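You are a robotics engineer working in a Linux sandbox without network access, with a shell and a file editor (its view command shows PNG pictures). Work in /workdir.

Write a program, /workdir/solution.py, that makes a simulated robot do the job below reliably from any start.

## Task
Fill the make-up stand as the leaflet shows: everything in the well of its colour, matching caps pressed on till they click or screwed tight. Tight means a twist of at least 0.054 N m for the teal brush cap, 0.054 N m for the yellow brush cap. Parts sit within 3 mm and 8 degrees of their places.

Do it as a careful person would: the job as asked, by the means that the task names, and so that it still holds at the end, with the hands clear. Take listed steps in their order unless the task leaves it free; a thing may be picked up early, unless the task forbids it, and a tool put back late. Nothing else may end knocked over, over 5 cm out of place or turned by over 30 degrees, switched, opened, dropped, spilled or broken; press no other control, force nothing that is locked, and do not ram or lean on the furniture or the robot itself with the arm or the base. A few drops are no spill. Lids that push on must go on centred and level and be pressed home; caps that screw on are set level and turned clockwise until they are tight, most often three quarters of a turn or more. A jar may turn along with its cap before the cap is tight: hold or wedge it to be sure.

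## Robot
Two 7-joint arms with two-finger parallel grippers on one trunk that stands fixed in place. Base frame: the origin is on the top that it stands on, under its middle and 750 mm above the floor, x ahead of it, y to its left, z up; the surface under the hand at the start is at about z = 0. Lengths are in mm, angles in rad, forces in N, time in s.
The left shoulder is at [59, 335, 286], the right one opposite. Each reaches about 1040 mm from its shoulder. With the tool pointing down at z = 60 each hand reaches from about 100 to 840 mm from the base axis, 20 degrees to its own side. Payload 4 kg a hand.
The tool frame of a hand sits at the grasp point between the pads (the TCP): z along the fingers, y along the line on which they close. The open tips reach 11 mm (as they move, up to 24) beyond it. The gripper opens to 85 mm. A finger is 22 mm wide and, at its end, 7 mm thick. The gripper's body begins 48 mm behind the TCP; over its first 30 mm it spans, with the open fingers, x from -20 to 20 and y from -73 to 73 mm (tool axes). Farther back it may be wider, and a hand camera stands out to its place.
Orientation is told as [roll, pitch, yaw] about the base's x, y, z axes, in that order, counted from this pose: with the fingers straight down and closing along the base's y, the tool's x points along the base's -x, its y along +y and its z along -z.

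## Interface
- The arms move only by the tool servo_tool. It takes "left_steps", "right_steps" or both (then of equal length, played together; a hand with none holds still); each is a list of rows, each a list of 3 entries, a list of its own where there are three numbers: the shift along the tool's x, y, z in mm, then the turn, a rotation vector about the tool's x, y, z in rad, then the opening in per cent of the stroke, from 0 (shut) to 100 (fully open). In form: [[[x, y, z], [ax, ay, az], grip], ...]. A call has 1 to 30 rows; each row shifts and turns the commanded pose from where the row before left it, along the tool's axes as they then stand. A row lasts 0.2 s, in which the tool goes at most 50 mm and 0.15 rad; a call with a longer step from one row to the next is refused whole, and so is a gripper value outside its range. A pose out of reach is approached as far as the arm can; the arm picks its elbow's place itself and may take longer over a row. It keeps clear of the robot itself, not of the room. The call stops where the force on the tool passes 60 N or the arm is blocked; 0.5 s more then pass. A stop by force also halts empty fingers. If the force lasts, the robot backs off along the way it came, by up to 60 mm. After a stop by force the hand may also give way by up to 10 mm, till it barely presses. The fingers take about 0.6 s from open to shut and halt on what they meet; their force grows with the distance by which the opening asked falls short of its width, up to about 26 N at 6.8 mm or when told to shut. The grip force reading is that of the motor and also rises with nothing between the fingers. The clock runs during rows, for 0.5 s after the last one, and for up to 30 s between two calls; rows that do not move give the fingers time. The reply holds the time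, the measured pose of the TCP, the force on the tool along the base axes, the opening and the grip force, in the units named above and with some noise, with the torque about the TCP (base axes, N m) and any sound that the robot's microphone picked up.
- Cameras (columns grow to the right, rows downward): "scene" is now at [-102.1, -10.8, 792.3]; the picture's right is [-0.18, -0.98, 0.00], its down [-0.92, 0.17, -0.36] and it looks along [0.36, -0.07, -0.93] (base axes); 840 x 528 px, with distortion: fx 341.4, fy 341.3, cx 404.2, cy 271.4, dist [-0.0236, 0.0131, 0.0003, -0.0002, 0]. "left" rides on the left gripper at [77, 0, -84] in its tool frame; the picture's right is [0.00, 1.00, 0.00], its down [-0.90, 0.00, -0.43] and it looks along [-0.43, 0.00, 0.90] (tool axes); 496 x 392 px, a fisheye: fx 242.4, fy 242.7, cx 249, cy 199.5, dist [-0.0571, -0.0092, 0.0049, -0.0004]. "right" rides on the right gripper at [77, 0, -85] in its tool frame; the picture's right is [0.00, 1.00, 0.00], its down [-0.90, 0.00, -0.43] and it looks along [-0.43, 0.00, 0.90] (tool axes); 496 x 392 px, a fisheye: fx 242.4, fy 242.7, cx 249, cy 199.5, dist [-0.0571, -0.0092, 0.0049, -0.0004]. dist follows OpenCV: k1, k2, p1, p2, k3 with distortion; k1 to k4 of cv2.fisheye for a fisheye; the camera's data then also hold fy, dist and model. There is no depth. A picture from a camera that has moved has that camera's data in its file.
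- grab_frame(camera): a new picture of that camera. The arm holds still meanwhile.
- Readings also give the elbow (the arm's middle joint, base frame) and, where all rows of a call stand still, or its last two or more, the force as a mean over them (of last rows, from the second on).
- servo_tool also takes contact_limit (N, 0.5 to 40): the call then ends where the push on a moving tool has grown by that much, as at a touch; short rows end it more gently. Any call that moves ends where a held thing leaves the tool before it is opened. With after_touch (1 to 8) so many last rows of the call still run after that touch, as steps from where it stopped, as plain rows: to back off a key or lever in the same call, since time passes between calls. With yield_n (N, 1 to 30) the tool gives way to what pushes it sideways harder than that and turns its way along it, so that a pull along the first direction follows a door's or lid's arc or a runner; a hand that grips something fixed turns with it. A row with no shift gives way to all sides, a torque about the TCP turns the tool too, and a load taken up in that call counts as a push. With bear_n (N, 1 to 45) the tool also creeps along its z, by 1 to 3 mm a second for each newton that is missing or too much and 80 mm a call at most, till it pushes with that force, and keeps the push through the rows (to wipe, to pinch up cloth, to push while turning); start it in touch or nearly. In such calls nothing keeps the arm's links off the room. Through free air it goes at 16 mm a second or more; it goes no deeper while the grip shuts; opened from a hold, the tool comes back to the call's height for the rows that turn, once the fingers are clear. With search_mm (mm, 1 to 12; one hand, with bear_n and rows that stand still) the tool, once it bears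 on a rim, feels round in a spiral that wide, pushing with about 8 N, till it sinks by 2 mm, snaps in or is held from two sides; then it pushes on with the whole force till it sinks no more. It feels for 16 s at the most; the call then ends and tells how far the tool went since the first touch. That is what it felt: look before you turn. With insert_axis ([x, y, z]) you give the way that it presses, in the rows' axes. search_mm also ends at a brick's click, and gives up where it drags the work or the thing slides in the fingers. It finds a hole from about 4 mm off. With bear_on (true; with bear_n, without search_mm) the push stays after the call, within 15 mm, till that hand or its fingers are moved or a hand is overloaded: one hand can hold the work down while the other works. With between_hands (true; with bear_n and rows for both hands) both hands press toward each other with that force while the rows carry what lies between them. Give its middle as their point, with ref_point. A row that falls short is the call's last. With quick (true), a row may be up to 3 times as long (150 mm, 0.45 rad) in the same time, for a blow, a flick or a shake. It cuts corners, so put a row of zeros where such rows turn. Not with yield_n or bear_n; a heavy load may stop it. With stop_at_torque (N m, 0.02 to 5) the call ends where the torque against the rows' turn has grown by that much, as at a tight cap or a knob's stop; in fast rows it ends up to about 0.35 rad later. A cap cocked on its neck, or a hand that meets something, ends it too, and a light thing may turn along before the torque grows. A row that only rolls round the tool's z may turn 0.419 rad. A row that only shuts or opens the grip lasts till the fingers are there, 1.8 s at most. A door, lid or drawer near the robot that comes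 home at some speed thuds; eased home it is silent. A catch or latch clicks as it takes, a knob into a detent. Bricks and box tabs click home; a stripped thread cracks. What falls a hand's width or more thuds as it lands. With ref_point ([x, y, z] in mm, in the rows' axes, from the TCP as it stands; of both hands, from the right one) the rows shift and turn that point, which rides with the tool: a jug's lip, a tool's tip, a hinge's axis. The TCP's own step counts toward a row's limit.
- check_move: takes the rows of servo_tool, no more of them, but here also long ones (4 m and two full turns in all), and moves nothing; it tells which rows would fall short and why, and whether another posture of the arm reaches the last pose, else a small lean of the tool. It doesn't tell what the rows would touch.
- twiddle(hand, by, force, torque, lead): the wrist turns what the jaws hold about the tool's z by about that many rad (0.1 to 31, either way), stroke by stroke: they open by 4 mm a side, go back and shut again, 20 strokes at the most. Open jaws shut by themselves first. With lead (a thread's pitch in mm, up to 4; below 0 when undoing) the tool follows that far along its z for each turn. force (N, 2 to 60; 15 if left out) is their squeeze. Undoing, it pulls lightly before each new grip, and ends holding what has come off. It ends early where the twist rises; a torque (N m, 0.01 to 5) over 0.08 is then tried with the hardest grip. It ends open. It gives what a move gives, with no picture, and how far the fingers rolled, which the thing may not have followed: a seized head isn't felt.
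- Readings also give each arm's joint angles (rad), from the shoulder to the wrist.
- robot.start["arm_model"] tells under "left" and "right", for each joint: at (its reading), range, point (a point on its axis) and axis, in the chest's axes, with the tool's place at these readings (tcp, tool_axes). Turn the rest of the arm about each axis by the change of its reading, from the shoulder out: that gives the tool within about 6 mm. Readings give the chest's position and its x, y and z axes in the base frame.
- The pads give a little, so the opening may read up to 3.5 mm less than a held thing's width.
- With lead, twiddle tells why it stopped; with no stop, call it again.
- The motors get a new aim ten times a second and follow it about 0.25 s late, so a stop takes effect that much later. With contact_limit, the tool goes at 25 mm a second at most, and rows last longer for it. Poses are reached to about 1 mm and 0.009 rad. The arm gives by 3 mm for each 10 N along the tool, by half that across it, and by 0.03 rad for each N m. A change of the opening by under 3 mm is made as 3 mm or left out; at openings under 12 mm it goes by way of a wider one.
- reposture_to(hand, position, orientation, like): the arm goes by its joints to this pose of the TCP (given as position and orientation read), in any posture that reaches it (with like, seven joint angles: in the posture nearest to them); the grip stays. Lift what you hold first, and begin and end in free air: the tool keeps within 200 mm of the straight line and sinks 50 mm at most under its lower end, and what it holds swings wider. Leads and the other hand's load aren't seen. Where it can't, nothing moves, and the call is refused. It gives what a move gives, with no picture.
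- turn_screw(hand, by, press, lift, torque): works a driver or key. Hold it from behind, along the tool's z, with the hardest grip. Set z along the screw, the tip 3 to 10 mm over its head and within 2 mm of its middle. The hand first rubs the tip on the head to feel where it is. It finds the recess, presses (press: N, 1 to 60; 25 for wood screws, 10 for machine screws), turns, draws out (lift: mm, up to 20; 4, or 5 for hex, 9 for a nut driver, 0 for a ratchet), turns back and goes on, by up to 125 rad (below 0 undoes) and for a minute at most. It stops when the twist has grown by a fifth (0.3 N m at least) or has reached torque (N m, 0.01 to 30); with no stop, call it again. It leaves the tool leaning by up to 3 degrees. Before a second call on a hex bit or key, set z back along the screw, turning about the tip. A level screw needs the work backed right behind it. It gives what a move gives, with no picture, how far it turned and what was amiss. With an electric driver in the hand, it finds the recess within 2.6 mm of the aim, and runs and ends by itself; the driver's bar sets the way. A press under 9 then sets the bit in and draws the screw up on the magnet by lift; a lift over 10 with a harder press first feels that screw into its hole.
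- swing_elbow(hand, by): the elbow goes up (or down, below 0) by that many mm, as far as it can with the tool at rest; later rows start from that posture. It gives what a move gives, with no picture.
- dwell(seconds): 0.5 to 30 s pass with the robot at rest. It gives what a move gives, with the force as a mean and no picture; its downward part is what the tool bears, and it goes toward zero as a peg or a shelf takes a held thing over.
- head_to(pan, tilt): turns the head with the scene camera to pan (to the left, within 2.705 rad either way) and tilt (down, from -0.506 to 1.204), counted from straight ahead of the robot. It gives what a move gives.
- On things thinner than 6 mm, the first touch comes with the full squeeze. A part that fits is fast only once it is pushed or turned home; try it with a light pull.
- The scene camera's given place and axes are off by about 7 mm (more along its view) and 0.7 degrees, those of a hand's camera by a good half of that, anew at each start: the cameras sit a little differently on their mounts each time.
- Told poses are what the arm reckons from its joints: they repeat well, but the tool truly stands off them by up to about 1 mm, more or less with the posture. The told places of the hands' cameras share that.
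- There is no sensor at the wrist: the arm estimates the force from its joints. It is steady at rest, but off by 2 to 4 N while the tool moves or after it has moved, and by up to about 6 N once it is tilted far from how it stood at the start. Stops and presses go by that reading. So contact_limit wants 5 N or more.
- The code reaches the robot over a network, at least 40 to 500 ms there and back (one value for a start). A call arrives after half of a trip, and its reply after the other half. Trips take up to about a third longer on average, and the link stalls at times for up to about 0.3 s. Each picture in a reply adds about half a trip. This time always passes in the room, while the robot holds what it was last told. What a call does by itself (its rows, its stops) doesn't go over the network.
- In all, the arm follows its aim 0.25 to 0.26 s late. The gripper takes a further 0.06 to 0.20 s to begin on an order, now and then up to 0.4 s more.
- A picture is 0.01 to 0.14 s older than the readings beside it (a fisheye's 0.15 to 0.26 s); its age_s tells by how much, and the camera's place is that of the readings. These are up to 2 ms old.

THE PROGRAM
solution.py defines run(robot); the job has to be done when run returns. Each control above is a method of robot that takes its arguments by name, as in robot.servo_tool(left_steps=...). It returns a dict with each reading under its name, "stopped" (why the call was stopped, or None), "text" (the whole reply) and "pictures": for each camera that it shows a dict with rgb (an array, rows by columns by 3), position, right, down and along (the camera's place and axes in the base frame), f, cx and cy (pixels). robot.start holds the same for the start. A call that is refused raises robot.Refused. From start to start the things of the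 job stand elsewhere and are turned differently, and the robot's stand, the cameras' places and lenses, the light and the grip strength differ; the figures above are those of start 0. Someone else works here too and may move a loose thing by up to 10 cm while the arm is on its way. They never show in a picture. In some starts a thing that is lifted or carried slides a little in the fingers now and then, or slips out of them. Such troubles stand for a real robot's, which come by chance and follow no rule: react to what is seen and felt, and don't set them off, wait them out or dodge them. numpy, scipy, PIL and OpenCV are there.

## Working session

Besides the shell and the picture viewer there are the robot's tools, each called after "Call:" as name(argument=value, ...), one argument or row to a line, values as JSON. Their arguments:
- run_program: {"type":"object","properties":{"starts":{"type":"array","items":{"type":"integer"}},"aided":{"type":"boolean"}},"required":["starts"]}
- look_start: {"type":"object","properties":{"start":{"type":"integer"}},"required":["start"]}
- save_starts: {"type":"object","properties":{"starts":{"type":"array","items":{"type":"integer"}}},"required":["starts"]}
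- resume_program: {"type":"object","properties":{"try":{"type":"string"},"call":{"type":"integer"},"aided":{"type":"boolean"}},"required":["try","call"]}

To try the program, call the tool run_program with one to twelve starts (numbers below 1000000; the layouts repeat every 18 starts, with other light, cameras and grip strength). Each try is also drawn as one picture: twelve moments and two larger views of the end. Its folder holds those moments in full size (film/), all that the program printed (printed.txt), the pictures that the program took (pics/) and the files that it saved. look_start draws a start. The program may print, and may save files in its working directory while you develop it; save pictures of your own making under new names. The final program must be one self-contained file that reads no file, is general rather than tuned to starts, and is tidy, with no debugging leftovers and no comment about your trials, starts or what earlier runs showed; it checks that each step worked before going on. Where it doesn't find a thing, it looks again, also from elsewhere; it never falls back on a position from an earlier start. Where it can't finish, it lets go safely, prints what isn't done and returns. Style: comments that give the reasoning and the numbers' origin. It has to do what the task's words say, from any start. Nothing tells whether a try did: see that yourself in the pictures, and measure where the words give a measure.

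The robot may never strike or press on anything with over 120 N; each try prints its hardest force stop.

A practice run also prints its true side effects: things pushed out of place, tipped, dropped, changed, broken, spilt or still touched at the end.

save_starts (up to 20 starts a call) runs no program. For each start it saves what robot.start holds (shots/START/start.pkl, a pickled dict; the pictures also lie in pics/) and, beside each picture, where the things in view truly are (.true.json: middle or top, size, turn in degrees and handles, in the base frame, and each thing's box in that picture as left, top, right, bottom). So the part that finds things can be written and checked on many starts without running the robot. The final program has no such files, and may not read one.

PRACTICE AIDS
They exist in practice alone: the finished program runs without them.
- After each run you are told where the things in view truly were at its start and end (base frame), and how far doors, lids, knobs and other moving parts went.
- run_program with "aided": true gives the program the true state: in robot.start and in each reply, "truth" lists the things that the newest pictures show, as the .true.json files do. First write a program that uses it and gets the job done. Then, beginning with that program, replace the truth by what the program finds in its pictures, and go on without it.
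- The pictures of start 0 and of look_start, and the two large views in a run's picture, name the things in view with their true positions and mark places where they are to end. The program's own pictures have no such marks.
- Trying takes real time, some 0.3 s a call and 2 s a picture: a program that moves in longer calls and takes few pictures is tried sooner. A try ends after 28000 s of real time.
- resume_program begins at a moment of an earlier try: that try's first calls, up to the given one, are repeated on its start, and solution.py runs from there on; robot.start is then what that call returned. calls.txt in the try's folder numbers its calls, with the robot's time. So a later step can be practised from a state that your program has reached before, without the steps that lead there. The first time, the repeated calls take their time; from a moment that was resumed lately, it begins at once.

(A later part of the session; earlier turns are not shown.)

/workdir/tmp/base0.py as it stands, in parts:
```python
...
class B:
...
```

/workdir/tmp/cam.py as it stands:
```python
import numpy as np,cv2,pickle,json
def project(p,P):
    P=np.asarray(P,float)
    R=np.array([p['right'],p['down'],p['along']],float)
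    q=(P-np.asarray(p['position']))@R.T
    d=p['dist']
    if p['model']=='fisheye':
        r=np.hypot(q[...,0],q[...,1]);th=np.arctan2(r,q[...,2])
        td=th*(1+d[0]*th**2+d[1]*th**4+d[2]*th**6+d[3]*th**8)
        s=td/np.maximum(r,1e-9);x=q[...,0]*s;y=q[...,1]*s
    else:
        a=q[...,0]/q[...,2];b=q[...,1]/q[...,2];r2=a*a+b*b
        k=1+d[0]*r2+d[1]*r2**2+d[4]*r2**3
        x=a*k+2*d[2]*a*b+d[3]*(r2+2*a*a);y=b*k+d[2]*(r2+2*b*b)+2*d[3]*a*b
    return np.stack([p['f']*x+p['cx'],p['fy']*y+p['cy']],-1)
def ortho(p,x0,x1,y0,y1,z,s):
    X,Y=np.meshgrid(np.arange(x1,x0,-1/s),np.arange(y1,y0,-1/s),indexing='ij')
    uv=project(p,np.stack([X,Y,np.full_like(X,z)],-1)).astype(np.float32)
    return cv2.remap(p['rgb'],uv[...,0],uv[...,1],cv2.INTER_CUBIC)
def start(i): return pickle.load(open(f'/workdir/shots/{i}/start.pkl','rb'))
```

View /workdir/tmp/m.png

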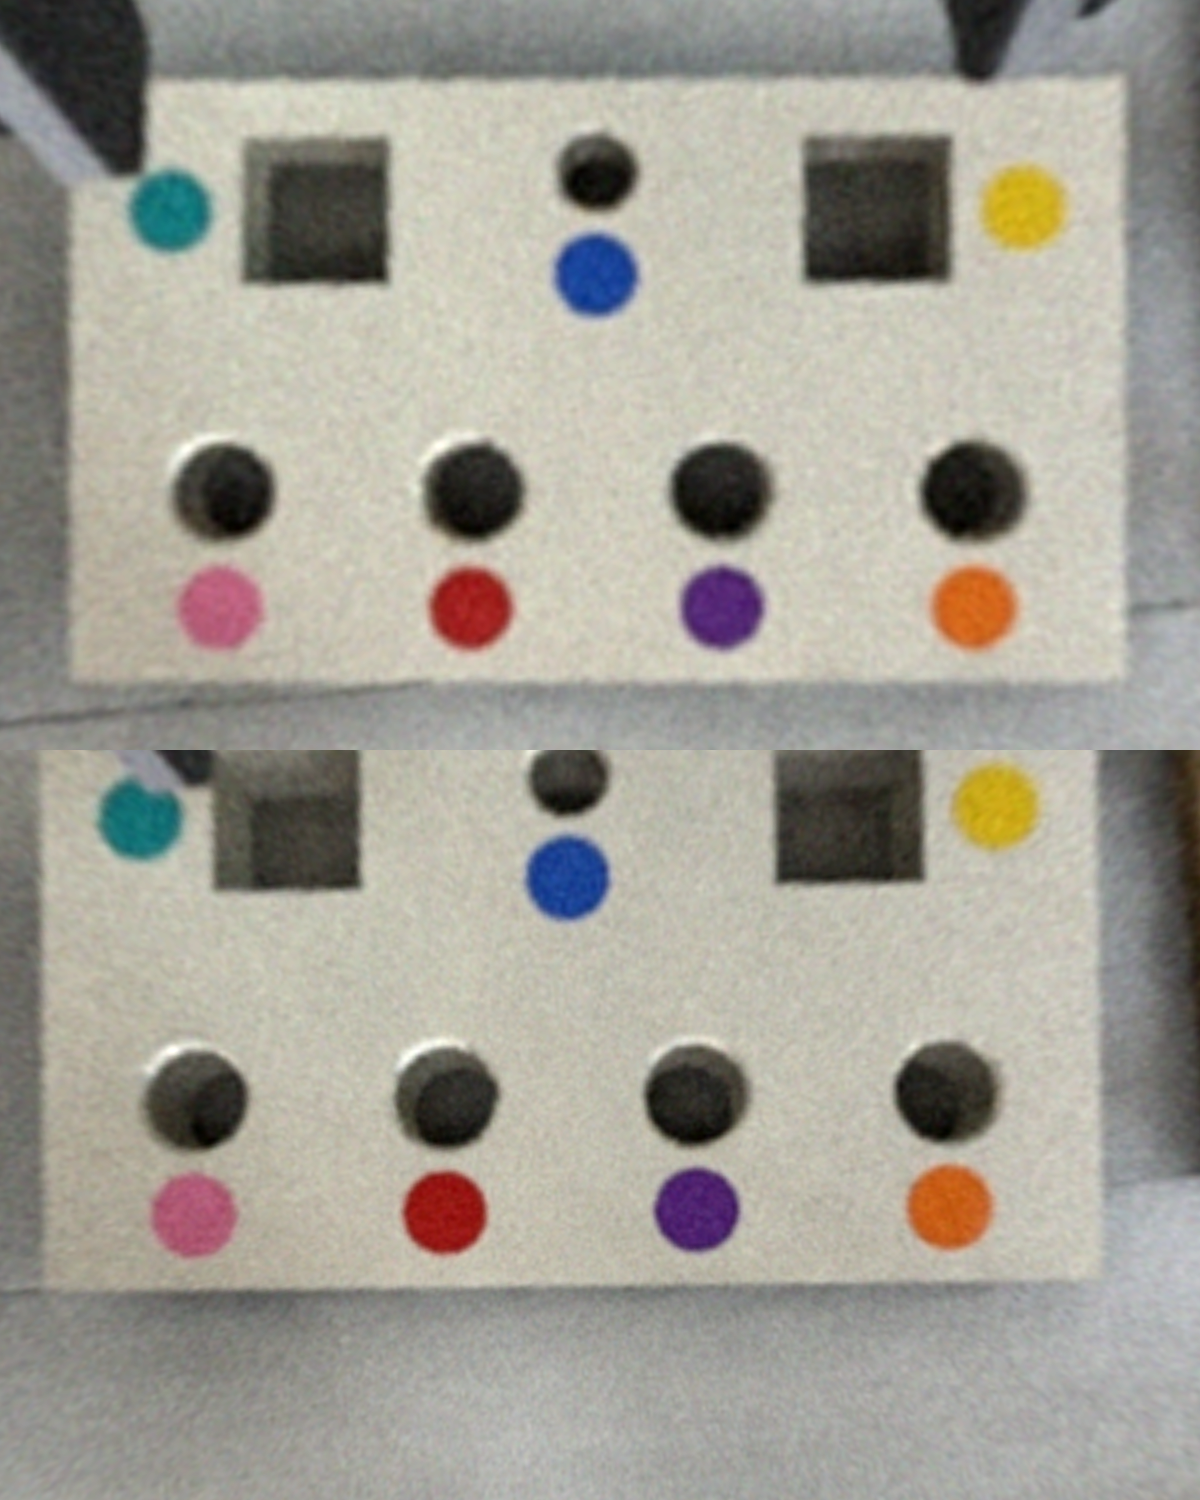

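```bash
mkdir -p /workdir/src; cd /workdir/src; cat > a_kin.py <<'E'
import numpy as np
import cv2
from scipy.optimize import least_squares
from scipy.spatial.transform import Rotation

HANDS = ("left", "right")
EX, EY, EZ = np.eye(3)
TOOL_DOWN = np.diag([-1.0, 1.0, -1.0])      # the tool's axes at roll = pitch = yaw = 0


# ---------------------------------------------------------------------------------------------
# Geometry. A pose is a 4 x 4 matrix, in mm.
# ---------------------------------------------------------------------------------------------

def norm(v):
    return np.linalg.norm(v, axis=-1)


def unit(v):
    v = np.asarray(v, float)
    return v / np.maximum(norm(v), 1e-9)[..., None]


def turn(vector):
    return Rotation.from_rotvec(vector).as_matrix()


def turn_of(matrix):
    return Rotation.from_matrix(matrix).as_rotvec()


def pose(axes=np.eye(3), at=(0, 0, 0)):
    result = np.eye(4)
    result[:3, :3], result[:3, 3] = axes, at
    return result


def inverse(frame):
    return pose(frame[:3, :3].T, -frame[:3, :3].T @ frame[:3, 3])


def apply(frame, points):
    return np.asarray(points, float) @ frame[:3, :3].T + frame[:3, 3]


def shifted(frame, by):
    return pose(frame[:3, :3], frame[:3, 3] + by)


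def flat_pose(x, y, z, yaw):
    return pose(turn(yaw * EZ), (x, y, z))


def yaw_of(frame):
    return np.arctan2(frame[1, 0], frame[0, 0])


def heading(angle):
    return np.array([np.cos(angle), np.sin(angle), 0.0])


def axes_from(z, y):
    """Right-handed axes with this z and, as nearly as may be, this y."""
    z = unit(z)
    x = unit(np.cross(y, z))
    return np.column_stack([x, np.cross(z, x), z])


def angle_between(a, b):
    return np.arccos(np.clip(unit(a) @ unit(b), -1, 1))


def between(a, b, share):
    """The pose that lies this share of the way from a to b."""
    twist = turn_of(a[:3, :3].T @ b[:3, :3])
    return pose(a[:3, :3] @ turn(share * twist), a[:3, 3] + share * (b[:3, 3] - a[:3, 3]))


def apart(a, b):
    """Distance (mm) and angle (rad) between two poses."""
    return norm(a[:3, 3] - b[:3, 3]), norm(turn_of(a[:3, :3].T @ b[:3, :3]))


# ---------------------------------------------------------------------------------------------
# The arms' kinematics, from robot.start["arm_model"]
# ---------------------------------------------------------------------------------------------

class Chain:
    def __init__(self, model, chest):
        self.at = np.array(model["at"])
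        self.low, self.high = np.array(model["range"]).T
        self.points = apply(chest, model["point"])
        self.axes = unit(np.array(model["axis"]) @ chest[:3, :3].T)
        self.tool = chest @ pose(np.array(model["tool_axes"]).T, model["tcp"])
        # With all joints at zero the arm stands straight up and its axes are z, y, z, y, z, y, z:
        # a ball joint, a hinge and a ball joint, which can be solved in closed form.
        tool, points, axes = (v[0] for v in self.forward(np.zeros(7)))
        self.signs = np.sign([axes[i, 1 if i % 2 else 2] for i in range(7)])
        self.shoulder = np.array([*points[0, :2], points[1, 2]])
        self.upper, self.fore, self.hand = np.diff([*points[1::2, 2], tool[2, 3]])
        self.tool_at_zero = tool[:3, :3]

    def forward(self, joints):
        """Tool poses, and points on and directions of all axes, for a batch of postures."""
        joints = np.atleast_2d(joints)
        frame = np.tile(np.eye(4), (len(joints), 1, 1))
        step = frame.copy()
        points, axes = [], []
        for i, (point, axis) in enumerate(zip(self.points, self.axes)):
            points.append(frame[:, :3, :3] @ point + frame[:, :3, 3])
            axes.append(frame[:, :3, :3] @ axis)
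            step[:, :3, :3] = turn(np.outer(joints[:, i] - self.at[i], axis))
            step[:, :3, 3] = point - step[:, :3, :3] @ point
            frame = frame @ step
        return frame @ self.tool, np.stack(points, 1), np.stack(axes, 1)

    def jacobian(self, joints):
        """Tool poses and their derivatives by the joints (m and rad)."""
        tool, points, axes = self.forward(joints)
        linear = np.cross(axes, tool[:, None, :3, 3] - points) / 1000
        return tool, np.concatenate([linear, axes], 2).transpose(0, 2, 1)

    def follow(self, joints, goal, rounds=3):
        """The postures that reach a near goal with the least turning, as the servo picks them."""
        joints = np.atleast_2d(joints).astype(float)
        for _ in range(rounds):
            tool, jac = self.jacobian(joints)
            error = np.hstack([(goal[:3, 3] - tool[:, :3, 3]) / 1000,
                               turn_of(goal[:3, :3] @ tool[:, :3, :3].transpose(0, 2, 1))])
            back = jac.transpose(0, 2, 1)
            joints += (back @ np.linalg.solve(jac @ back + 1e-5 * np.eye(6), error[..., None]))[..., 0]
        return joints

    def slack(self, joints):
        """How far (rad) the nearest joint is from its stop."""
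        return np.minimum(joints - self.low, self.high - joints).min(-1)

    def postures(self, goal):
        """Postures for a tool pose, with the elbow up to 75 degrees to either side of straight up."""
        reach = goal[:3, 3] - self.hand * goal[:3, 2] - self.shoulder
        span = norm(reach)
        bend = (span ** 2 - self.upper ** 2 - self.fore ** 2) / (2 * self.upper * self.fore)
        if not np.cos(self.high[3]) < bend < 0.95:
            return np.zeros((0, 7))
        ahead = reach / span
        side = unit(np.cross(EZ, ahead))
        swing = np.radians(np.arange(-75, 76, 15))[:, None]
        out = np.cos(swing) * np.cross(ahead, side) + np.sin(swing) * side
        along = (span ** 2 + self.upper ** 2 - self.fore ** 2) / (2 * span * self.upper)
        upper, hinge = along * ahead + np.sqrt(1 - along ** 2) * out, np.cross(out, ahead)
        shoulder = np.stack([np.cross(hinge, upper), hinge, upper], 2)
        elbow = np.arccos(bend)
        wrist = (shoulder @ turn(elbow * EY)).transpose(0, 2, 1) @ goal[:3, :3] @ self.tool_at_zero.T

        def ball(m):
            angles = np.column_stack([np.arctan2(m[:, 1, 2], m[:, 0, 2]),
                                      np.arccos(np.clip(m[:, 2, 2], -1, 1)),
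                                      np.arctan2(m[:, 2, 1], -m[:, 2, 0])])
            return angles, angles * (1, -1, 1) + (np.pi, 0, np.pi)

        joints = np.vstack([np.column_stack([a, np.full(len(a), elbow), b])
                            for a in ball(shoulder) for b in ball(wrist)])
        joints = (joints * self.signs + np.pi) % (2 * np.pi) - np.pi
        return joints[self.slack(joints) > 0]
E
cd ../tmp; cat > t1.py <<'E'
import sys;sys.path.insert(0,'../src')
from a_kin import *
from cam import *
import re
s=start(2)
np.set_printoptions(precision=3,suppress=True,linewidth=150)
ch={h:Chain(s['arm_model'][h],pose(np.array(s['chest axes']).T,s['chest position'])) for h in HANDS}
for h in HANDS:
    c=ch[h];print(c.signs,c.shoulder,c.upper,c.fore,c.hand,c.tool_at_zero.round(2).tolist()); print(c.forward(np.zeros(7))[1].round(1).tolist())
c=ch['right'];q=np.array(s['right_joint angles'])
for l in open('../runs/003_start2/printed.txt'):
    if l.startswith('right ->'):
        q1=np.array(eval(re.findall(r'None (\[.*\])',l)[0]))
        A=c.forward(q)[0][0];B=c.forward(q1)[0][0]
        p=q
        for t in np.linspace(0,1,11)[1:]: p=c.follow(p,between(A,B,t),2)
        P=c.postures(B)
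        print(l[8:28],B[:3,3].round(1),p[0]-q1,(c.forward(p)[1][0,3]-c.forward(q1)[1][0,3]).round(),len(P),norm(c.forward(P)[0][:,:3,3]-B[:3,3]).max().round())
        q=q1
E
python3 t1.py
```

```text
[-1.  1.  1.  1.  1.  1.  1.] [ 60.066 330.088 285.8  ] 420.75150092795866 314.4474830376139 309.50009920574917 [[-1.0, -0.0, 0.0], [0.0, -1.0, -0.0], [0.0, -0.0, 1.0]]
[[[60.1, 330.1, 157.5], [60.1, 335.4, 285.8], [60.1, 341.8, 496.2], [60.0, 335.5, 706.6], [60.0, 329.0, 915.1], [60.0, 328.9, 1021.0], [60.0, 328.7, 1188.4]]]
[ 1.  1. -1.  1. -1.  1. -1.] [  59.934 -329.912  285.8  ] 420.7533682767202 314.2488208711103 309.5001255664223 [[-1.0, -0.0, -0.0], [0.0, -1.0, -0.0], [-0.0, -0.0, 1.0]]
[[[59.9, -329.9, 157.5], [59.9, -335.3, 285.8], [59.9, -341.7, 496.2], [60.0, -335.3, 706.6], [59.9, -329.0, 914.9], [59.9, -328.7, 1020.8], [59.8, -328.6, 1188.3]]]
 [ 380. -240.  260.] [ 379.8 -240.3  259.7] [-0.001  0.001 -0.001 -0.     0.001  0.    -0.001] [ 0. -0. -0.] 39 21.0
 [ 430. -160.  200.] [ 429.2 -159.3  200.2] [-0.134  0.035 -0.169 -0.003  0.066  0.047 -0.062] [ 12. -13.  -3.] 40 22.0
 [430. -60. 200.] er [430.2 -59.7 199.6] [-0.001  0.    -0.002 -0.     0.001  0.001 -0.001] [ 0. -0. -0.] 32 23.0
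 [430.  40. 200.] er [431.3  39.3 200.3] [-0.002  0.001 -0.004 -0.     0.002  0.002 -0.001] [ 1. -0. -0.] 40 24.0
 [290. -12. 140.] er [290.1 -12.8 140.2] [-0.001  0.001 -0.001 -0.     0.001  0.    -0.001] [ 0. -0. -0.] 34 24.0
 [270. -12.  90.] er [270.2 -11.6  90.2] [ 0.001 -0.001  0.002  0.    -0.001 -0.001  0.001] [-0.  0.  0.] 37 24.0
 [ 320. -260.  160.] [ 319.6 -259.   160.1] [ 0.003 -0.003  0.006  0.    -0.004 -0.002  0.005] [-1.  1.  1.] 41 24.0
 [ 300. -330.   70.] [ 300.9 -331.1   70.9] [ 0.004 -0.002  0.006  0.    -0.005 -0.003  0.005] [-0.  1.  0.] 40 23.0
 [ 400. -280.   80.] [ 400.6 -280.3   79.6] [ 0.001 -0.001  0.002  0.    -0.002 -0.001  0.002] [-0.  0.  0.] 41 24.0
```

```bash
cd /workdir; cat > tmp/dev.py <<'E'
import pickle,time
np.set_printoptions(precision=3,suppress=True,linewidth=170)
def ori(r,p,y): return Rotation.from_euler('xyz',[r,p,y]).as_matrix()@TOOL_DOWN
class D:
    def __init__(s,robot):
        s.robot=robot; s.r=robot.start; s.n=0
        s.g={h:s.r[h+'_gripper_width']/0.85 if s.r[h+'_finger_force']<5 else 0 for h in HANDS}
        s.g={h:min(v,100) for h,v in s.g.items()}
        if 'arm_model' in s.r:
            s.ch={h:Chain(s.r['arm_model'][h],pose(np.array(s.r['chest axes']).T,s.r['chest position'])) for h in HANDS}
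        s.cmd={h:s.pose(h) for h in HANDS}
        s.T={t['name']:t for t in s.r.get('truth',[])}
    def pose(s,h): return pose(ori(*s.r[h+'_orientation']),s.r[h+'_position'])
    def q(s,h): return np.array(s.r[h+'_joint angles'])
    def rep(s,h,tag):
        P=s.pose(h);G=s.cmd[h];r=s.r
        extra=[l for l in r['text'].split('\n') if not l.startswith(('left_','right_','time','chest','head pan','left joints','right joints'))]
        print(r['time'],h,tag,P[:3,3],'err',(P[:3,3]-G[:3,3]).round(1),turn_of(P[:3,:3]@G[:3,:3].T),'F',r[h+'_wrist_force'],r[h+'_torque'],'w',r[h+'_gripper_width'],r[h+'_finger_force'],r['stopped'],extra)
    def go(s,h,G,g=None,step=40,still=0,**kw):
        if g is not None: s.g[h]=g
        A=s.cmd[h];d,a=apart(A,G);n=int(max(np.ceil(d/step),np.ceil(a/0.14),1));rows=[];P=A
        for i in range(n):
            Q=between(A,G,(i+1)/n);E=inverse(P)@Q;P=Q
            rows.append([E[:3,3].tolist(),turn_of(E[:3,:3]).tolist(),s.g[h]])
        rows+=[[[0,0,0],[0,0,0],s.g[h]]]*still
        s.r=s.robot.servo_tool(**{h+'_steps':rows},**kw); s.cmd[h]=G; s.rep(h,'go')
        if kw or s.r['stopped'] or apart(G,s.pose(h))[0]>3: s.cmd[h]=s.pose(h)
    def jump(s,h,G):
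        c=s.ch[h];Q=c.postures(G)
        if not len(Q): print('NO POSTURE',G[:3,3]);return False
        Q=c.follow(Q,G);q=s.q(h)
        el=c.forward(Q)[1][:,3]
        k=np.argmin(norm(Q-q)+5*np.maximum(0,.6-c.slack(Q))+(700-el[:,2])/60)
        try:
            s.r=s.robot.reposture_to(hand=h,position=G[:3,3].tolist(),orientation=Rotation.from_matrix(G[:3,:3]@TOOL_DOWN).as_euler('xyz').tolist(),like=Q[k].tolist())
        except s.robot.Refused as e: print('refused',e);return False
        s.cmd[h]=G;s.rep(h,'jump');print('    dq',Q[k]-q,'miss',s.q(h)-Q[k]);return True
    def pic(s,c,tag=''):
        r=s.robot.grab_frame(camera=c)
        s.T.update({t['name']:t for t in r.get('truth',[])})
        pickle.dump(dict(p=r['pictures'][c],cam=c,truth=r.get('truth'),tag=tag,r={k:v for k,v in s.r.items() if k!='pictures'},tool={h:s.pose(h) for h in HANDS}),open(f'pic{s.n:03d}.pkl','wb')); s.n+=1
        return r
    def tell(s,*names):
        for n in names:
            t=s.T[n];print('   TRUE',n,t['centre'],t['yaw'],t['tilt'],t['foot_top_z'])
def view(target,yaw,pitch,dist):
    R=ori(0,pitch,yaw); along=R@np.array([-.431,0,.902])
    return pose(R,np.array(target)-dist*along-R@np.array([77,0,-84]))
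E
cat src/a_kin.py tmp/dev.py > solution.py; cat >> solution.py <<'E'
def run(robot):
    d=D(robot)
    c=np.array(d.T['make-up stand']['centre'])+15*EZ
    d.jump('left',pose(ori(0,0,0),[280,260,280]))
    for i in range(3): d.go('left',d.cmd['left'])
    h='right'
    for yaw,pitch,dist in [(0,.4,220),(0,-.1,200),(1.57,.3,200),(1.57,-.2,220),(2.8,.4,200),(-1.3,.4,200)]:
        if d.jump(h,view(c,yaw,pitch,dist)):
            d.pic(h,'early');d.go(h,d.cmd[h]);d.pic(h,'stand')
    for n in ['orange lipstick cap','teal brush cap']:
        for yaw,pitch in [(2.6,0.1),(3.14,-.3)]:
            if d.jump(h,shifted(view(d.T[n]['centre'],yaw,pitch,150),100*EZ)):
                d.go(h,shifted(d.cmd[h],-100*EZ),still=2);d.pic(h,n);d.go(h,shifted(d.cmd[h],100*EZ))
    d.jump(h,pose(ori(0,0,0),[330,-300,250]))
    h='left'
    for yaw,pitch,dist in [(0,.4,220),(0,-.1,200),(-1.57,.3,200),(-1.57,0,220),(-2.8,.4,200),(1.3,.4,200)]:
        if d.jump(h,view(c,yaw,pitch,dist)):
            d.go(h,d.cmd[h]);d.pic(h,'stand')
    d.jump(h,pose(ori(0,0,0),[330,120,170]))
    d.jump('right',view([330,120,260],1.57,-.9,300))
    d.go('right',d.cmd['right']);d.pic('right','grip')
    d.go(h,pose(ori(0,0,-1.57),[330,120,170]),still=2);d.pic('right','grip')
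    for g in (50,24):
        d.go(h,d.cmd[h],g=g,still=2);d.pic('right','grip')
    d.go(h,pose(ori(0,0,0),[330,120,170]),still=2);d.pic('right','grip')
    d.go(h,pose(ori(0,0,1.57),[330,120,170]),still=2);d.pic('right','grip')
    d.pic('scene')
E
```

```text
(no output)
```

Call:
run_program(
  starts=[9],
  aided=true,
)

```text
start 9: the program ran to its end; ended at 161 s after 74 calls; force stops 0; side effects: none; picture: runs/004_start9/film.png
truly, at the start (base frame, mm): make-up stand middle [267.0, 1.0, 15.0], turned -74.0 degrees; pink lipstick middle [378.0, 162.0, 44.0], turned 96.0 degrees; red lipstick middle [271.0, 198.0, 44.0], turned -61.0 degrees; purple lipstick middle [386.0, 258.0, 44.0], turned 104.0 degrees; orange lipstick middle [315.0, 162.0, 44.0], turned 134.0 degrees; teal nail polish middle [379.0, 315.0, 33.0], turned 47.0 degrees; yellow nail polish middle [203.0, 238.0, 33.0], turned 121.0 degrees; blue blusher brush middle [385.0, 210.0, 65.0], turned 90.0 degrees; pink lipstick cap middle [343.0, -163.0, 30.0], turned -155.0 degrees; red lipstick cap middle [303.0, -258.0, 30.0], turned -42.0 degrees; purple lipstick cap middle [261.0, -346.0, 30.0], turned -170.0 degrees; orange lipstick cap middle [172.0, -199.0, 10.0], turned -87.0 degrees; teal brush cap middle [172.0, -269.0, 10.0], turned 179.0 degrees; yellow brush cap middle [392.0, -243.0, 18.0], turned -127.0 degrees; make-up stand leaflet middle [547.0, -64.0, 133.0], turned -96.0 degrees; make-up stand parts board middle [310.0, 240.0, 16.0], turned -90.0 degrees
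truly, at the end (base frame, mm): make-up stand middle [267.0, 1.0, 15.0], turned -74.0 degrees; pink lipstick middle [378.0, 162.0, 44.0], turned 96.0 degrees; red lipstick middle [271.0, 198.0, 44.0], turned -61.0 degrees; purple lipstick middle [386.0, 258.0, 44.0], turned 104.0 degrees; orange lipstick middle [315.0, 162.0, 44.0], turned 134.0 degrees; teal nail polish middle [379.0, 315.0, 33.0], turned 47.0 degrees; yellow nail polish middle [203.0, 238.0, 33.0], turned 121.0 degrees; blue blusher brush middle [385.0, 210.0, 65.0], turned 90.0 degrees; pink lipstick cap middle [343.0, -163.0, 30.0], turned -155.0 degrees; red lipstick cap middle [303.0, -258.0, 30.0], turned -42.0 degrees; purple lipstick cap middle [261.0, -346.0, 30.0], turned -170.0 degrees; orange lipstick cap middle [172.0, -199.0, 10.0], turned -87.0 degrees; teal brush cap middle [172.0, -269.0, 10.0], turned 179.0 degrees; yellow brush cap middle [392.0, -243.0, 18.0], turned -127.0 degrees; make-up stand parts board middle [310.0, 240.0, 16.0], turned -90.0 degrees; make-up stand leaflet middle [547.0, -64.0, 133.0], turned -96.0 degrees
truly, parts that move: trolley castor turns from 0 (shut) to 360 (open) degrees: 0 at the start, 0 to 0 on the way, 0 at the end; top white drawer unit drawer slides from 0 (shut) to 475 (open) mm: 0 at the start, 0 to 0 on the way, 0 at the end
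t jump [266.7  18.5 144.4] err [-0.3 -0.3 -0. ] [ 0.001 -0.003  0.003] F [-2.3, -1.5, -0.1] [0.36, -0.45, -0.15] w 85.3 0.0 None []
    dq [-0.174 -0.327 -0.182  0.335  0.021 -0.363  0.082] miss [ 0.009  0.002  0.006 -0.    -0.    -0.    -0.004]
116.9 left go [266.8  18.4 144.3] err [-0.2 -0.4 -0.1] [ 0.003 -0.003  0.003] F [-2.2, -1.5, -0.1] [0.38, -0.43, -0.13] w 85.3 0.0 None []
120.3 left jump [238.9  -8.8 122.2] err [-0.7 -0.1 -0.2] [-0.002  0.001 -0.001] F [0.6, 1.0, 1.4] [-0.11, -0.03, -0.13] w 85.3 0.0 None []
    dq [ 0.321  0.101 -0.104  0.02   0.556 -0.115  0.39 ] miss [-0.014 -0.005 -0.022  0.003  0.017 -0.002 -0.018]
121.4 left go [239.6  -8.5 122. ] err [-0.   0.2 -0.4] [-0.002  0.001 -0.001] F [1.7, 1.0, 1.5] [-0.08, 0.09, -0.12] w 85.3 0.0 None []
129.2 left jump [274.6  28.9 122.6] err [-0.2 -0.1  0.2] [-0.004 -0.004  0.006] F [-1.0, 0.1, -0.4] [-0.06, -0.35, -0.04] w 85.3 0.1 None []
    dq [-1.114 -0.147 -0.493  0.22   2.074 -1.227  0.622] miss [ 0.008 -0.003  0.009  0.005 -0.018  0.004  0.015]
130.3 left go [274.6  28.8 122.5] err [-0.2 -0.2  0.1] [-0.004 -0.003  0.006] F [-0.8, 0.1, -0.4] [-0.05, -0.34, -0.05] w 85.3 0.1 None []
135.4 left jump [329.9 119.8 170.2] err [-0.1 -0.2  0.2] [-0.    -0.002 -0.003] F [-1.9, 0.2, -2.8] [0.08, -0.36, -0.22] w 85.3 0.1 None []
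    dq [ 0.899  0.092  1.201 -0.179  0.307 -0.446  1.156] miss [-0.012 -0.013 -0.026  0.001  0.016  0.013 -0.018]
140.5 right jump [330.3 -58.9 334.7] err [ 0.4 -0.2 -0.3] [-0.003 -0.001  0.   ] F [0.0, -0.5, 2.4] [0.01, -0.01, -0.16] w 85.3 0.1 None []
    dq [ 0.577  0.618 -0.026  0.074 -0.444 -0.296  1.35 ] miss [ 0.025 -0.025  0.046 -0.003 -0.022  0.025  0.025]
141.6 right go [330.3 -59.  334.7] err [ 0.4 -0.3 -0.3] [-0.003 -0.     0.002] F [0.0, -0.5, 2.4] [0.01, 0.0, -0.15] w 85.3 0.1 None []
145.9 left go [329.7 120.1 170.7] err [-0.3  0.1  0.7] [-0.002  0.004  0.001] F [-1.2, 1.2, 0.3] [-0.05, -0.3, -0.18] w 85.3 0.0 None []
148.5 left go [329.7 120.2 170.5] err [-0.3  0.2  0.5] [-0.002  0.004  0.001] F [-1.2, 1.2, 0.2] [-0.05, -0.29, -0.19] w 42.3 0.0 None []
151.0 left go [329.7 120.2 170.4] err [-0.3  0.2  0.4] [-0.002  0.004  0.001] F [-1.3, 1.2, 0.3] [-0.05, -0.31, -0.18] w 20.3 0.1 None []
155.4 left go [329.8 119.9 170. ] err [-0.2 -0.1  0. ] [ 0.002  0.002 -0.   ] F [-1.8, -0.8, 2.0] [0.18, -0.33, -0.21] w 20.3 0.1 None []
159.8 left go [330.1 120.  169.5] err [ 0.1  0.  -0.5] [ 0.     0.002 -0.001] F [-1.7, -0.8, 0.9] [0.33, -0.3, -0.04] w 20.3 0.0 None []
```

```bash
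cd /workdir; cut -c1-260 runs/004*/printed.txt | head -42
```

```text
4.4 left jump [280.1 259.9 279.7] err [ 0.1 -0.1 -0.3] [ 0.005 -0.004  0.003] F [-2.2, 0.2, 1.6] [0.01, -0.55, -0.02] w 85.3 0.1 None []
    dq [ 1.203 -0.642  1.372  0.553 -0.049 -0.046  0.122] miss [-0.046  0.012 -0.037  0.002 -0.008 -0.006  0.009]
5.5 left go [280.1 259.8 279.8] err [ 0.1 -0.2 -0.2] [ 0.005 -0.004  0.003] F [-2.0, 0.2, 1.5] [0.02, -0.53, -0.04] w 85.3 0.1 None []
6.6 left go [280.2 259.8 279.8] err [ 0.2 -0.2 -0.2] [ 0.005 -0.004  0.003] F [-2.1, 0.2, 1.6] [0.01, -0.54, -0.03] w 85.3 0.1 None []
7.8 left go [280.1 259.8 279.8] err [ 0.1 -0.2 -0.2] [ 0.005 -0.004  0.003] F [-2.0, 0.2, 1.7] [0.03, -0.54, -0.03] w 85.3 0.1 None []
11.6 right jump [295.4   1.2 141.6] err [ 0.2  0.2 -0.7] [-0.     0.001  0.003] F [-0.8, -0.4, 2.4] [0.01, -0.02, -0.12] w 85.3 0.0 None []
    dq [ 1.07   0.304  0.86   0.084 -0.395 -0.332 -0.127] miss [-0.004  0.005 -0.006 -0.002  0.005  0.002 -0.002]
13.4 right go [295.6   1.  141.9] err [ 0.4  0.  -0.4] [-0.     0.001  0.003] F [-0.6, -0.3, 2.4] [0.0, 0.01, -0.12] w 85.3 0.1 None []
16.7 right jump [248.2   0.7 125.9] err [-0.  -0.3  0.9] [ 0.002 -0.001 -0.002] F [0.9, 0.3, 0.3] [-0.04, 0.2, -0.16] w 85.3 0.0 None []
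    dq [ 0.643 -0.268  0.426  0.409  0.191 -0.494 -0.407] miss [-0.034  0.    -0.044  0.001  0.029  0.    -0.031]
18.4 right go [248.2   0.6 125.6] err [-0.  -0.4  0.6] [ 0.002 -0.001 -0.002] F [1.1, 0.2, 0.2] [-0.03, 0.23, -0.17] w 85.3 0.0 None []
32.2 right jump [266.8  20.9 125.3] err [-0.2  0.2  0.5] [ 0.001  0.005 -0.   ] F [-0.3, -1.0, 1.2] [0.33, -0.01, 0.0] w 85.3 0.1 None []
    dq [ 0.519  0.337  0.83  -0.378 -0.513  0.524 -4.184] miss [ 0.008  0.007  0.02  -0.001 -0.017  0.007  0.018]
33.9 right go [266.7  21.  125.4] err [-0.3  0.3  0.6] [ 0.001  0.005 -0.   ] F [-0.3, -1.0, 1.2] [0.33, -0.02, 0.01] w 85.3 0.0 None []
37.3 right jump [266.6 -39.2 138.5] err [-0.4  0.  -0.1] [ 0.006  0.002 -0.001] F [0.3, 1.3, 1.4] [-0.19, 0.15, -0.04] w 85.3 0.0 None []
    dq [-0.187 -0.416 -0.057  0.559 -0.295 -0.553  0.518] miss [-0.043 -0.01  -0.052  0.002  0.014 -0.014 -0.013]
39.0 right go [266.7 -39.  138.7] err [-0.3  0.2  0.1] [ 0.004  0.002 -0.001] F [0.3, 1.4, 1.5] [-0.21, 0.15, -0.05] w 85.3 0.0 None []
43.3 right jump [239.7  10.8 122. ] err [ 0.1  0.1 -0.4] [-0.001  0.003 -0.005] F [-0.9, 0.0, 0.5] [0.18, -0.01, -0.23] w 85.3 0.0 None []
    dq [ 0.38   0.199 -0.183 -0.203  0.871  0.081 -0.043] miss [ 0.007  0.004  0.014 -0.001 -0.015  0.     0.014]
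45.0 right go [239.8  10.5 122. ] err [ 0.2 -0.2 -0.4] [-0.001  0.003 -0.005] F [-0.8, -0.1, 0.5] [0.2, 0.0, -0.22] w 85.3 0.1 None []
52.1 right jump [275.2 -27.1 122.9] err [ 0.4 -0.1  0.5] [-0.001  0.003 -0.003] F [-0.6, -1.0, 2.6] [0.18, 0.03, -0.03] w 85.3 0.0 None []
    dq [-0.644 -0.114  0.101  0.242  1.866 -1.438  0.843] miss [-0.04  -0.008 -0.052 -0.003  0.02   0.017 -0.025]
53.9 right go [275.1 -26.9 122.8] err [0.3 0.1 0.4] [-0.001  0.003 -0.003] F [-0.6, -1.0, 2.5] [0.18, 0.01, -0.03] w 85.3 0.1 None []
61.3 right jump [ 157.2 -189.7  160. ] err [0.1 0.3 0.2] [-0.001  0.002 -0.   ] F [1.7, 1.7, 0.7] [-0.1, 0.36, 0.05] w 85.3 0.0 None []
    dq [ 0.049 -0.484 -0.571  0.252 -1.958  1.445 -0.787] miss [-0.023  0.002 -0.022 -0.003 -0.003  0.002  0.006]
62.9 right go [ 157.2 -189.6  146.4] err [ 0.1  0.4 86.6] [-0.001  0.002 -0.   ] F [-0.4, 0.8, 2.2] [-0.22, -0.11, -0.02] w 85.3 0.0 None ['right hand out of reach, approached as far as the arm can: row 1 (row 1: joint 4 at its end (1 is at the shoulder); shor
65.0 right go [ 156.5 -190.3  245.8] err [-0.7 -0.7 -0.6] [ 0.003 -0.002  0.   ] F [-0.8, 0.0, 1.8] [0.03, 0.06, -0.25] w 85.3 0.0 None []
69.4 right jump [ 175.2 -199.   162.6] err [-0.2  0.  -0.1] [-0.005  0.002 -0.005] F [-1.9, 0.7, 3.1] [0.11, -0.35, 0.02] w 85.3 0.0 None []
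    dq [-0.156  0.394  0.302  0.066 -0.215 -0.18   1.132] miss [ 0.022  0.002  0.022 -0.    -0.001  0.001 -0.005]
71.3 right go [ 175.3 -199.2   62.7] err [-0.1 -0.2  0. ] [-0.    -0.001 -0.002] F [0.3, 0.3, 0.7] [0.08, 0.04, 0.09] w 85.3 0.1 None []
73.5 right go [ 175.2 -199.3  163.1] err [-0.2 -0.3  0.4] [ 0.002 -0.007 -0.003] F [-0.3, -0.6, 1.7] [0.19, 0.11, 0.01] w 85.3 0.2 None []
NO POSTURE [ 157.082 -260.025  159.811]
75.3 right jump [ 175.1 -269.3  163. ] err [-0.3 -0.3  0.3] [ 0.002 -0.003 -0.003] F [0.2, 1.3, 1.0] [-0.15, 0.02, 0.13] w 85.3 0.1 None []
    dq [-0.295 -0.054 -0.016  0.067  0.096  0.02   0.213] miss [ 0.125 -0.007  0.135  0.008 -0.007 -0.     0.012]
82.2 right go [ 176.6 -268.8   74. ] err [ 1.2  0.2 11.3] [-0.004  0.009 -0.003] F [-1.0, 0.2, 2.8] [-0.02, -0.26, 0.0] w 85.3 0.1 None ['right hand out of reach, approached as far as the arm can: row 3 (row 3: joint 4 at its end (1 is at the shoulder); short 
84.4 right go [ 176.9 -268.8  174.3] err [0.3 0.  0.3] [ 0.002 -0.005 -0.001] F [-1.6, 1.1, -0.7] [-0.13, -0.25, 0.0] w 85.3 0.1 None []
88.8 right jump [ 329.9 -299.7  250. ] err [-0.1  0.3  0. ] [-0.004  0.004 -0.003] F [-0.2, 0.8, 1.4] [-0.05, 0.15, 0.08] w 85.3 0.0 None []
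    dq [-0.883 -1.253  0.504 -0.326 -0.945 -0.111 -1.184] miss [-0.014 -0.035  0.016 -0.002 -0.027  0.019  0.036]
92.1 left jump [295.6   0.7 141.6] err [ 0.4 -0.3 -0.7] [ 0.003  0.003 -0.004] F [-2.7, 1.5, -0.3] [0.01, -0.39, -0.01] w 85.3 0.1 None []
    dq [-0.469  0.857 -0.718 -0.456 -0.463 -0.031 -0.023] miss [-0.034  0.009 -0.055 -0.009  0.031 -0.002 -0.026]
93.2 left go [295.6   1.  142.1] err [ 0.4  0.  -0.2] [ 0.002  0.002 -0.004] F [-2.8, 1.6, -0.2] [0.01, -0.4, -0.01] w 85.3 0.1 None []
96.9 left jump [248.4   0.7 124.5] err [ 0.2 -0.3 -0.5] [ 0.002  0.001 -0.002] F [-0.5, 0.3, -1.6] [0.17, -0.21, -0.07] w 85.3 0.0 None []
```

```bash
cd /workdir/tmp; cat >> cam.py <<'E'
import glob
def load(run):
    return [pickle.load(open(f,'rb')) for f in sorted(glob.glob(f'/workdir/runs/{run}*/pic[0-9]*.pkl'))]
def bright(im,k=None):
    im=im.astype(float); k=k or 230/np.percentile(im,97)
    return np.ascontiguousarray(np.clip(im*k,0,255).astype(np.uint8)[:,:,::-1])
def grid(ims,n):
    ims=list(ims)
    while len(ims)%n: ims.append(ims[0]*0)
    return np.vstack([np.hstack(ims[i:i+n]) for i in range(0,len(ims),n)])
E
cat > t2.py <<'E'
import sys;sys.path.insert(0,'../src')
from a_kin import *
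from cam import *
D=[d for d in load('004') if d['tag']=='grip']
ims=[]
for d in D:
    T=d['tool']['left'];p=d['p']
    c=apply(inverse(T),p['position']); ax=1 if abs(c[0])>abs(c[1]) else 0
    s=2.2
    U,V=np.meshgrid(np.arange(-120,120,1/s),np.arange(-260,40,1/s))
    P=np.zeros(U.shape+(3,));P[...,ax]=U;P[...,2]=V
    uv=project(p,apply(T,P)).astype(np.float32)
    o=cv2.remap(p['rgb'],uv[...,0],uv[...,1],cv2.INTER_CUBIC)
    o=bright(255*(o/255)**.6)
    for u in range(-100,101,20): cv2.line(o,(int((u+120)*s),0),(int((u+120)*s),999),(0,0,255) if u==0 else (0,160,0),1)
    for v in range(-240,40,20): cv2.line(o,(0,int((v+260)*s)),(999,int((v+260)*s)),(0,0,255) if v%100==0 else (0,160,0),1)
    ims.append(o);print(c.round())
cv2.imwrite('m.png',grid(ims,3))
E
python3 t2.py
```

```text
[  -1. -292. -157.]
[-292.   -1. -156.]
[-293.   -1. -156.]
[-293.   -1. -156.]
[   0. -292. -158.]
[ 292.   -0. -158.]
```

View /workdir/tmp/m.png

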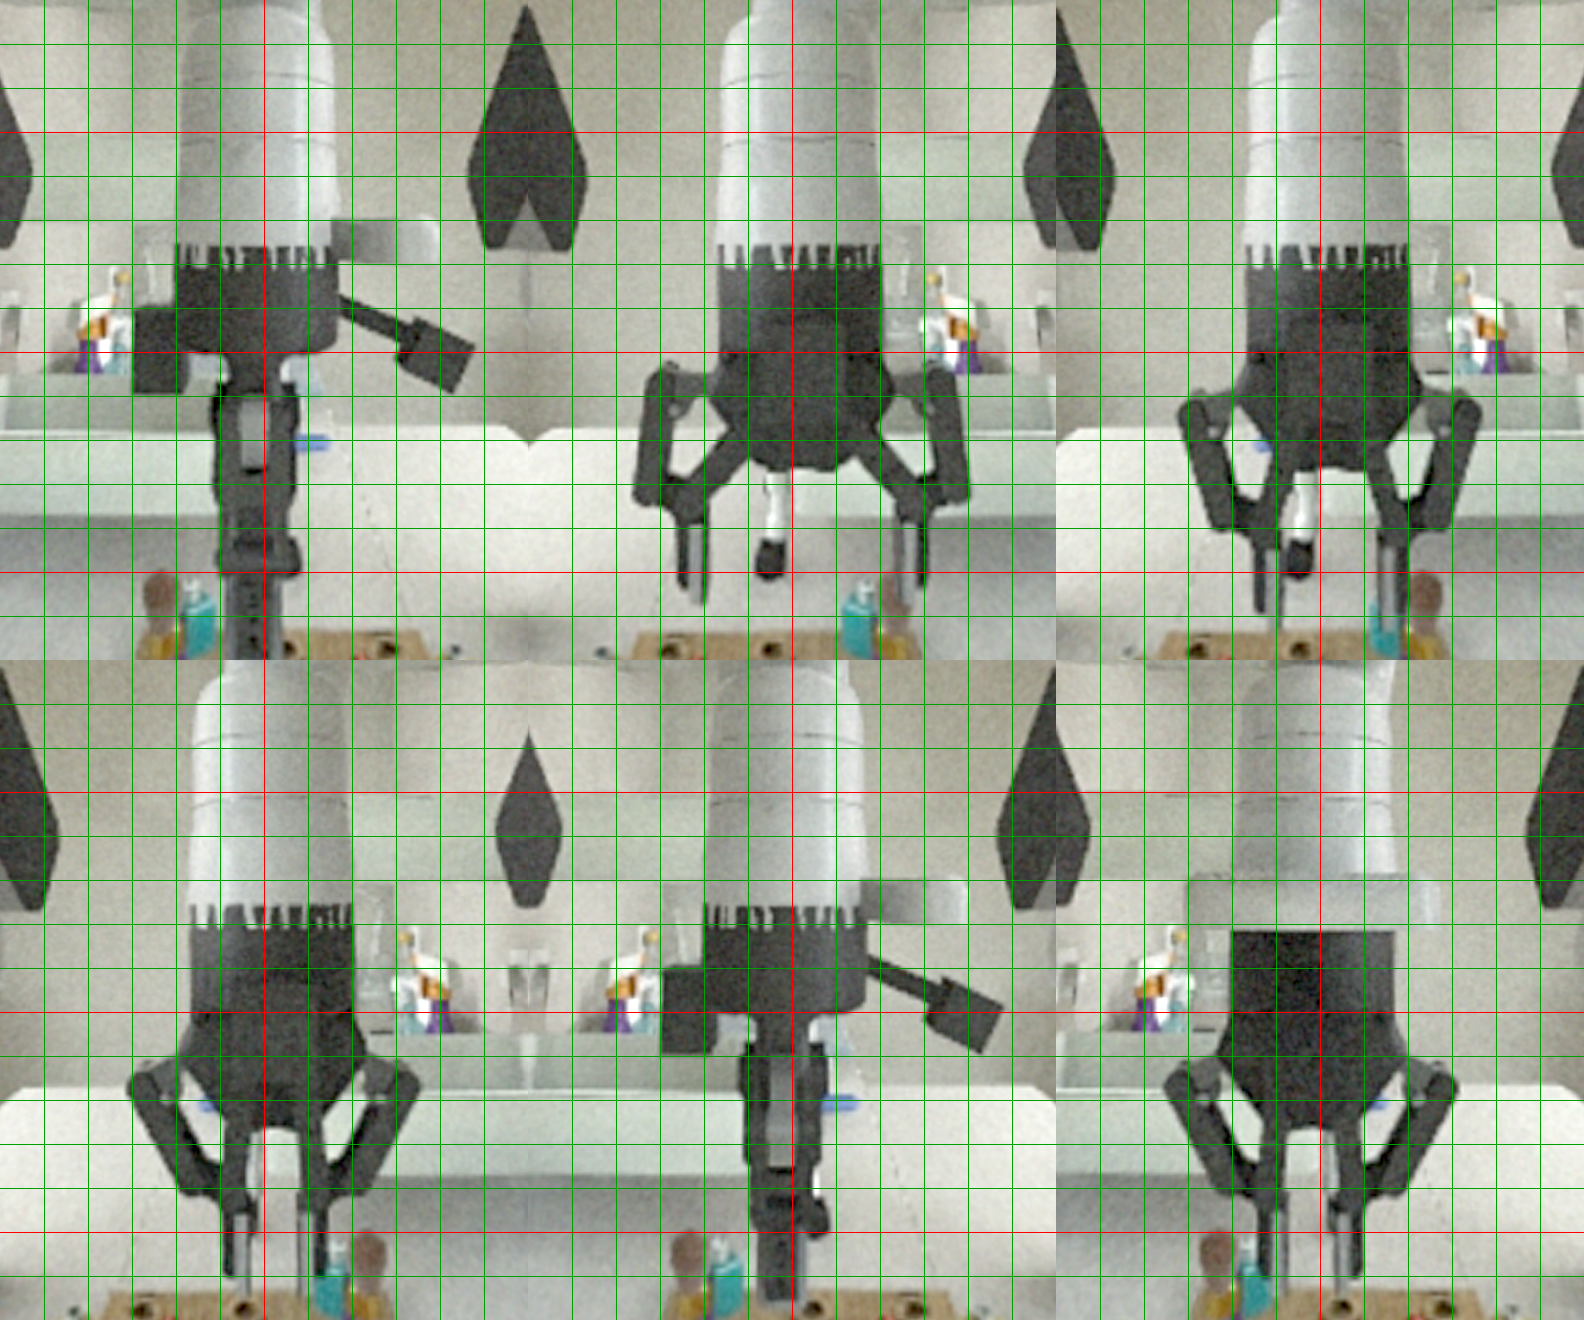

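```bash
cd /workdir/tmp; cat > t3.py <<'E'
from cam import *
ims=[]
for cam in ('scene','right'):
  for i in range(0,18,2):
    s=start(i);p=s['pictures'][cam]
    t=json.load(open(f'../shots/{i}/pics/000_scene.true.json'))['things']
    b=[x for x in t if x['name'].startswith('blue')][0]['centre']
    o=ortho(p,b[0]-270,b[0]+40,b[1]-600,b[1]+190,8,0.7).astype(np.float32)
    o=cv2.GaussianBlur(o,(0,0),.8).reshape(-1,3)
    o=o[o.max(1)>22]
    sat=1-o.min(1)/o.max(1)
    w=np.median(o[(sat<.25)&(o.max(1)>np.percentile(o.max(1),50))],0);print(cam,i,w.round(),end='; ')
    n=o/w
    hsv=cv2.cvtColor(n[None].astype(np.float32),cv2.COLOR_RGB2HSV)[0]
    im=np.full((210,545,3),255,np.uint8)
    im[(200-hsv[:,1]*200).astype(int),((hsv[:,0]+200)%360*1.5).astype(int)]=np.clip(n[:,::-1]*170,0,255)
    for h in range(0,360,20): im[::3,int((h+200)%360*1.5)]=0 if h else (0,0,255)
    im[::40,::3]=0
    ims.append(im)
cv2.imwrite('m.png',grid(ims,3))
E
python3 t3.py; cat > t4.py <<'E'
import sys;sys.path.insert(0,'../src')
from a_kin import *
from cam import *
def side(p,c,s=6):
    c=np.array(c,float);u=unit(np.cross(c-p['position'],EZ))
    U,V=np.meshgrid(np.arange(-25,25,1/s),np.arange(135,-10,-1/s))
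    uv=project(p,c*(1,1,0)+U[...,None]*u+V[...,None]*EZ).astype(np.float32)
    o=cv2.remap(p['rgb'],uv[...,0],uv[...,1],cv2.INTER_CUBIC);o=bright(255*(o/255)**.7,1.5)
    for z in range(0,130,10): cv2.line(o,(0,int((135-8-z)*s)),(20,int((135-8-z)*s)),(255,255,255))
    return o
r=pickle.load(open('../runs/003_start2/pic011.pkl','rb'));p=r['pictures']['left']
ims=[side(p,c) for c in ([303,194,0],[342,272,0],[385,210,0])]
D=load('004')
for k,c in ((5,[271,198,0]),(7,[378,162,0]),(7,[203,238,0])):
    ims.append(side(D[k]['p'],c))
cv2.imwrite('m1.png',grid(ims,6))
E
python3 t4.py
```

```text
scene 0 [108. 111. 102.]; scene 2 [86. 95. 97.]; scene 4 [138. 134. 121.]; scene 6 [107. 102.  93.]; scene 8 [113. 115. 103.]; scene 10 [129. 129. 121.]; scene 12 [103. 103.  96.]; scene 14 [115. 113. 103.]; scene 16 [101. 105.  98.]; right 0 [104. 106. 103.]; right 2 [ 99. 102. 101.]; right 4 [126. 124. 112.]; right 6 [114. 111. 102.]; right 8 [ 98. 100.  92.]; right 10 [131. 134. 128.]; right 12 [106. 110. 109.]; right 14 [110. 110. 102.]; right 16 [ 92. 101. 100.]; 
```

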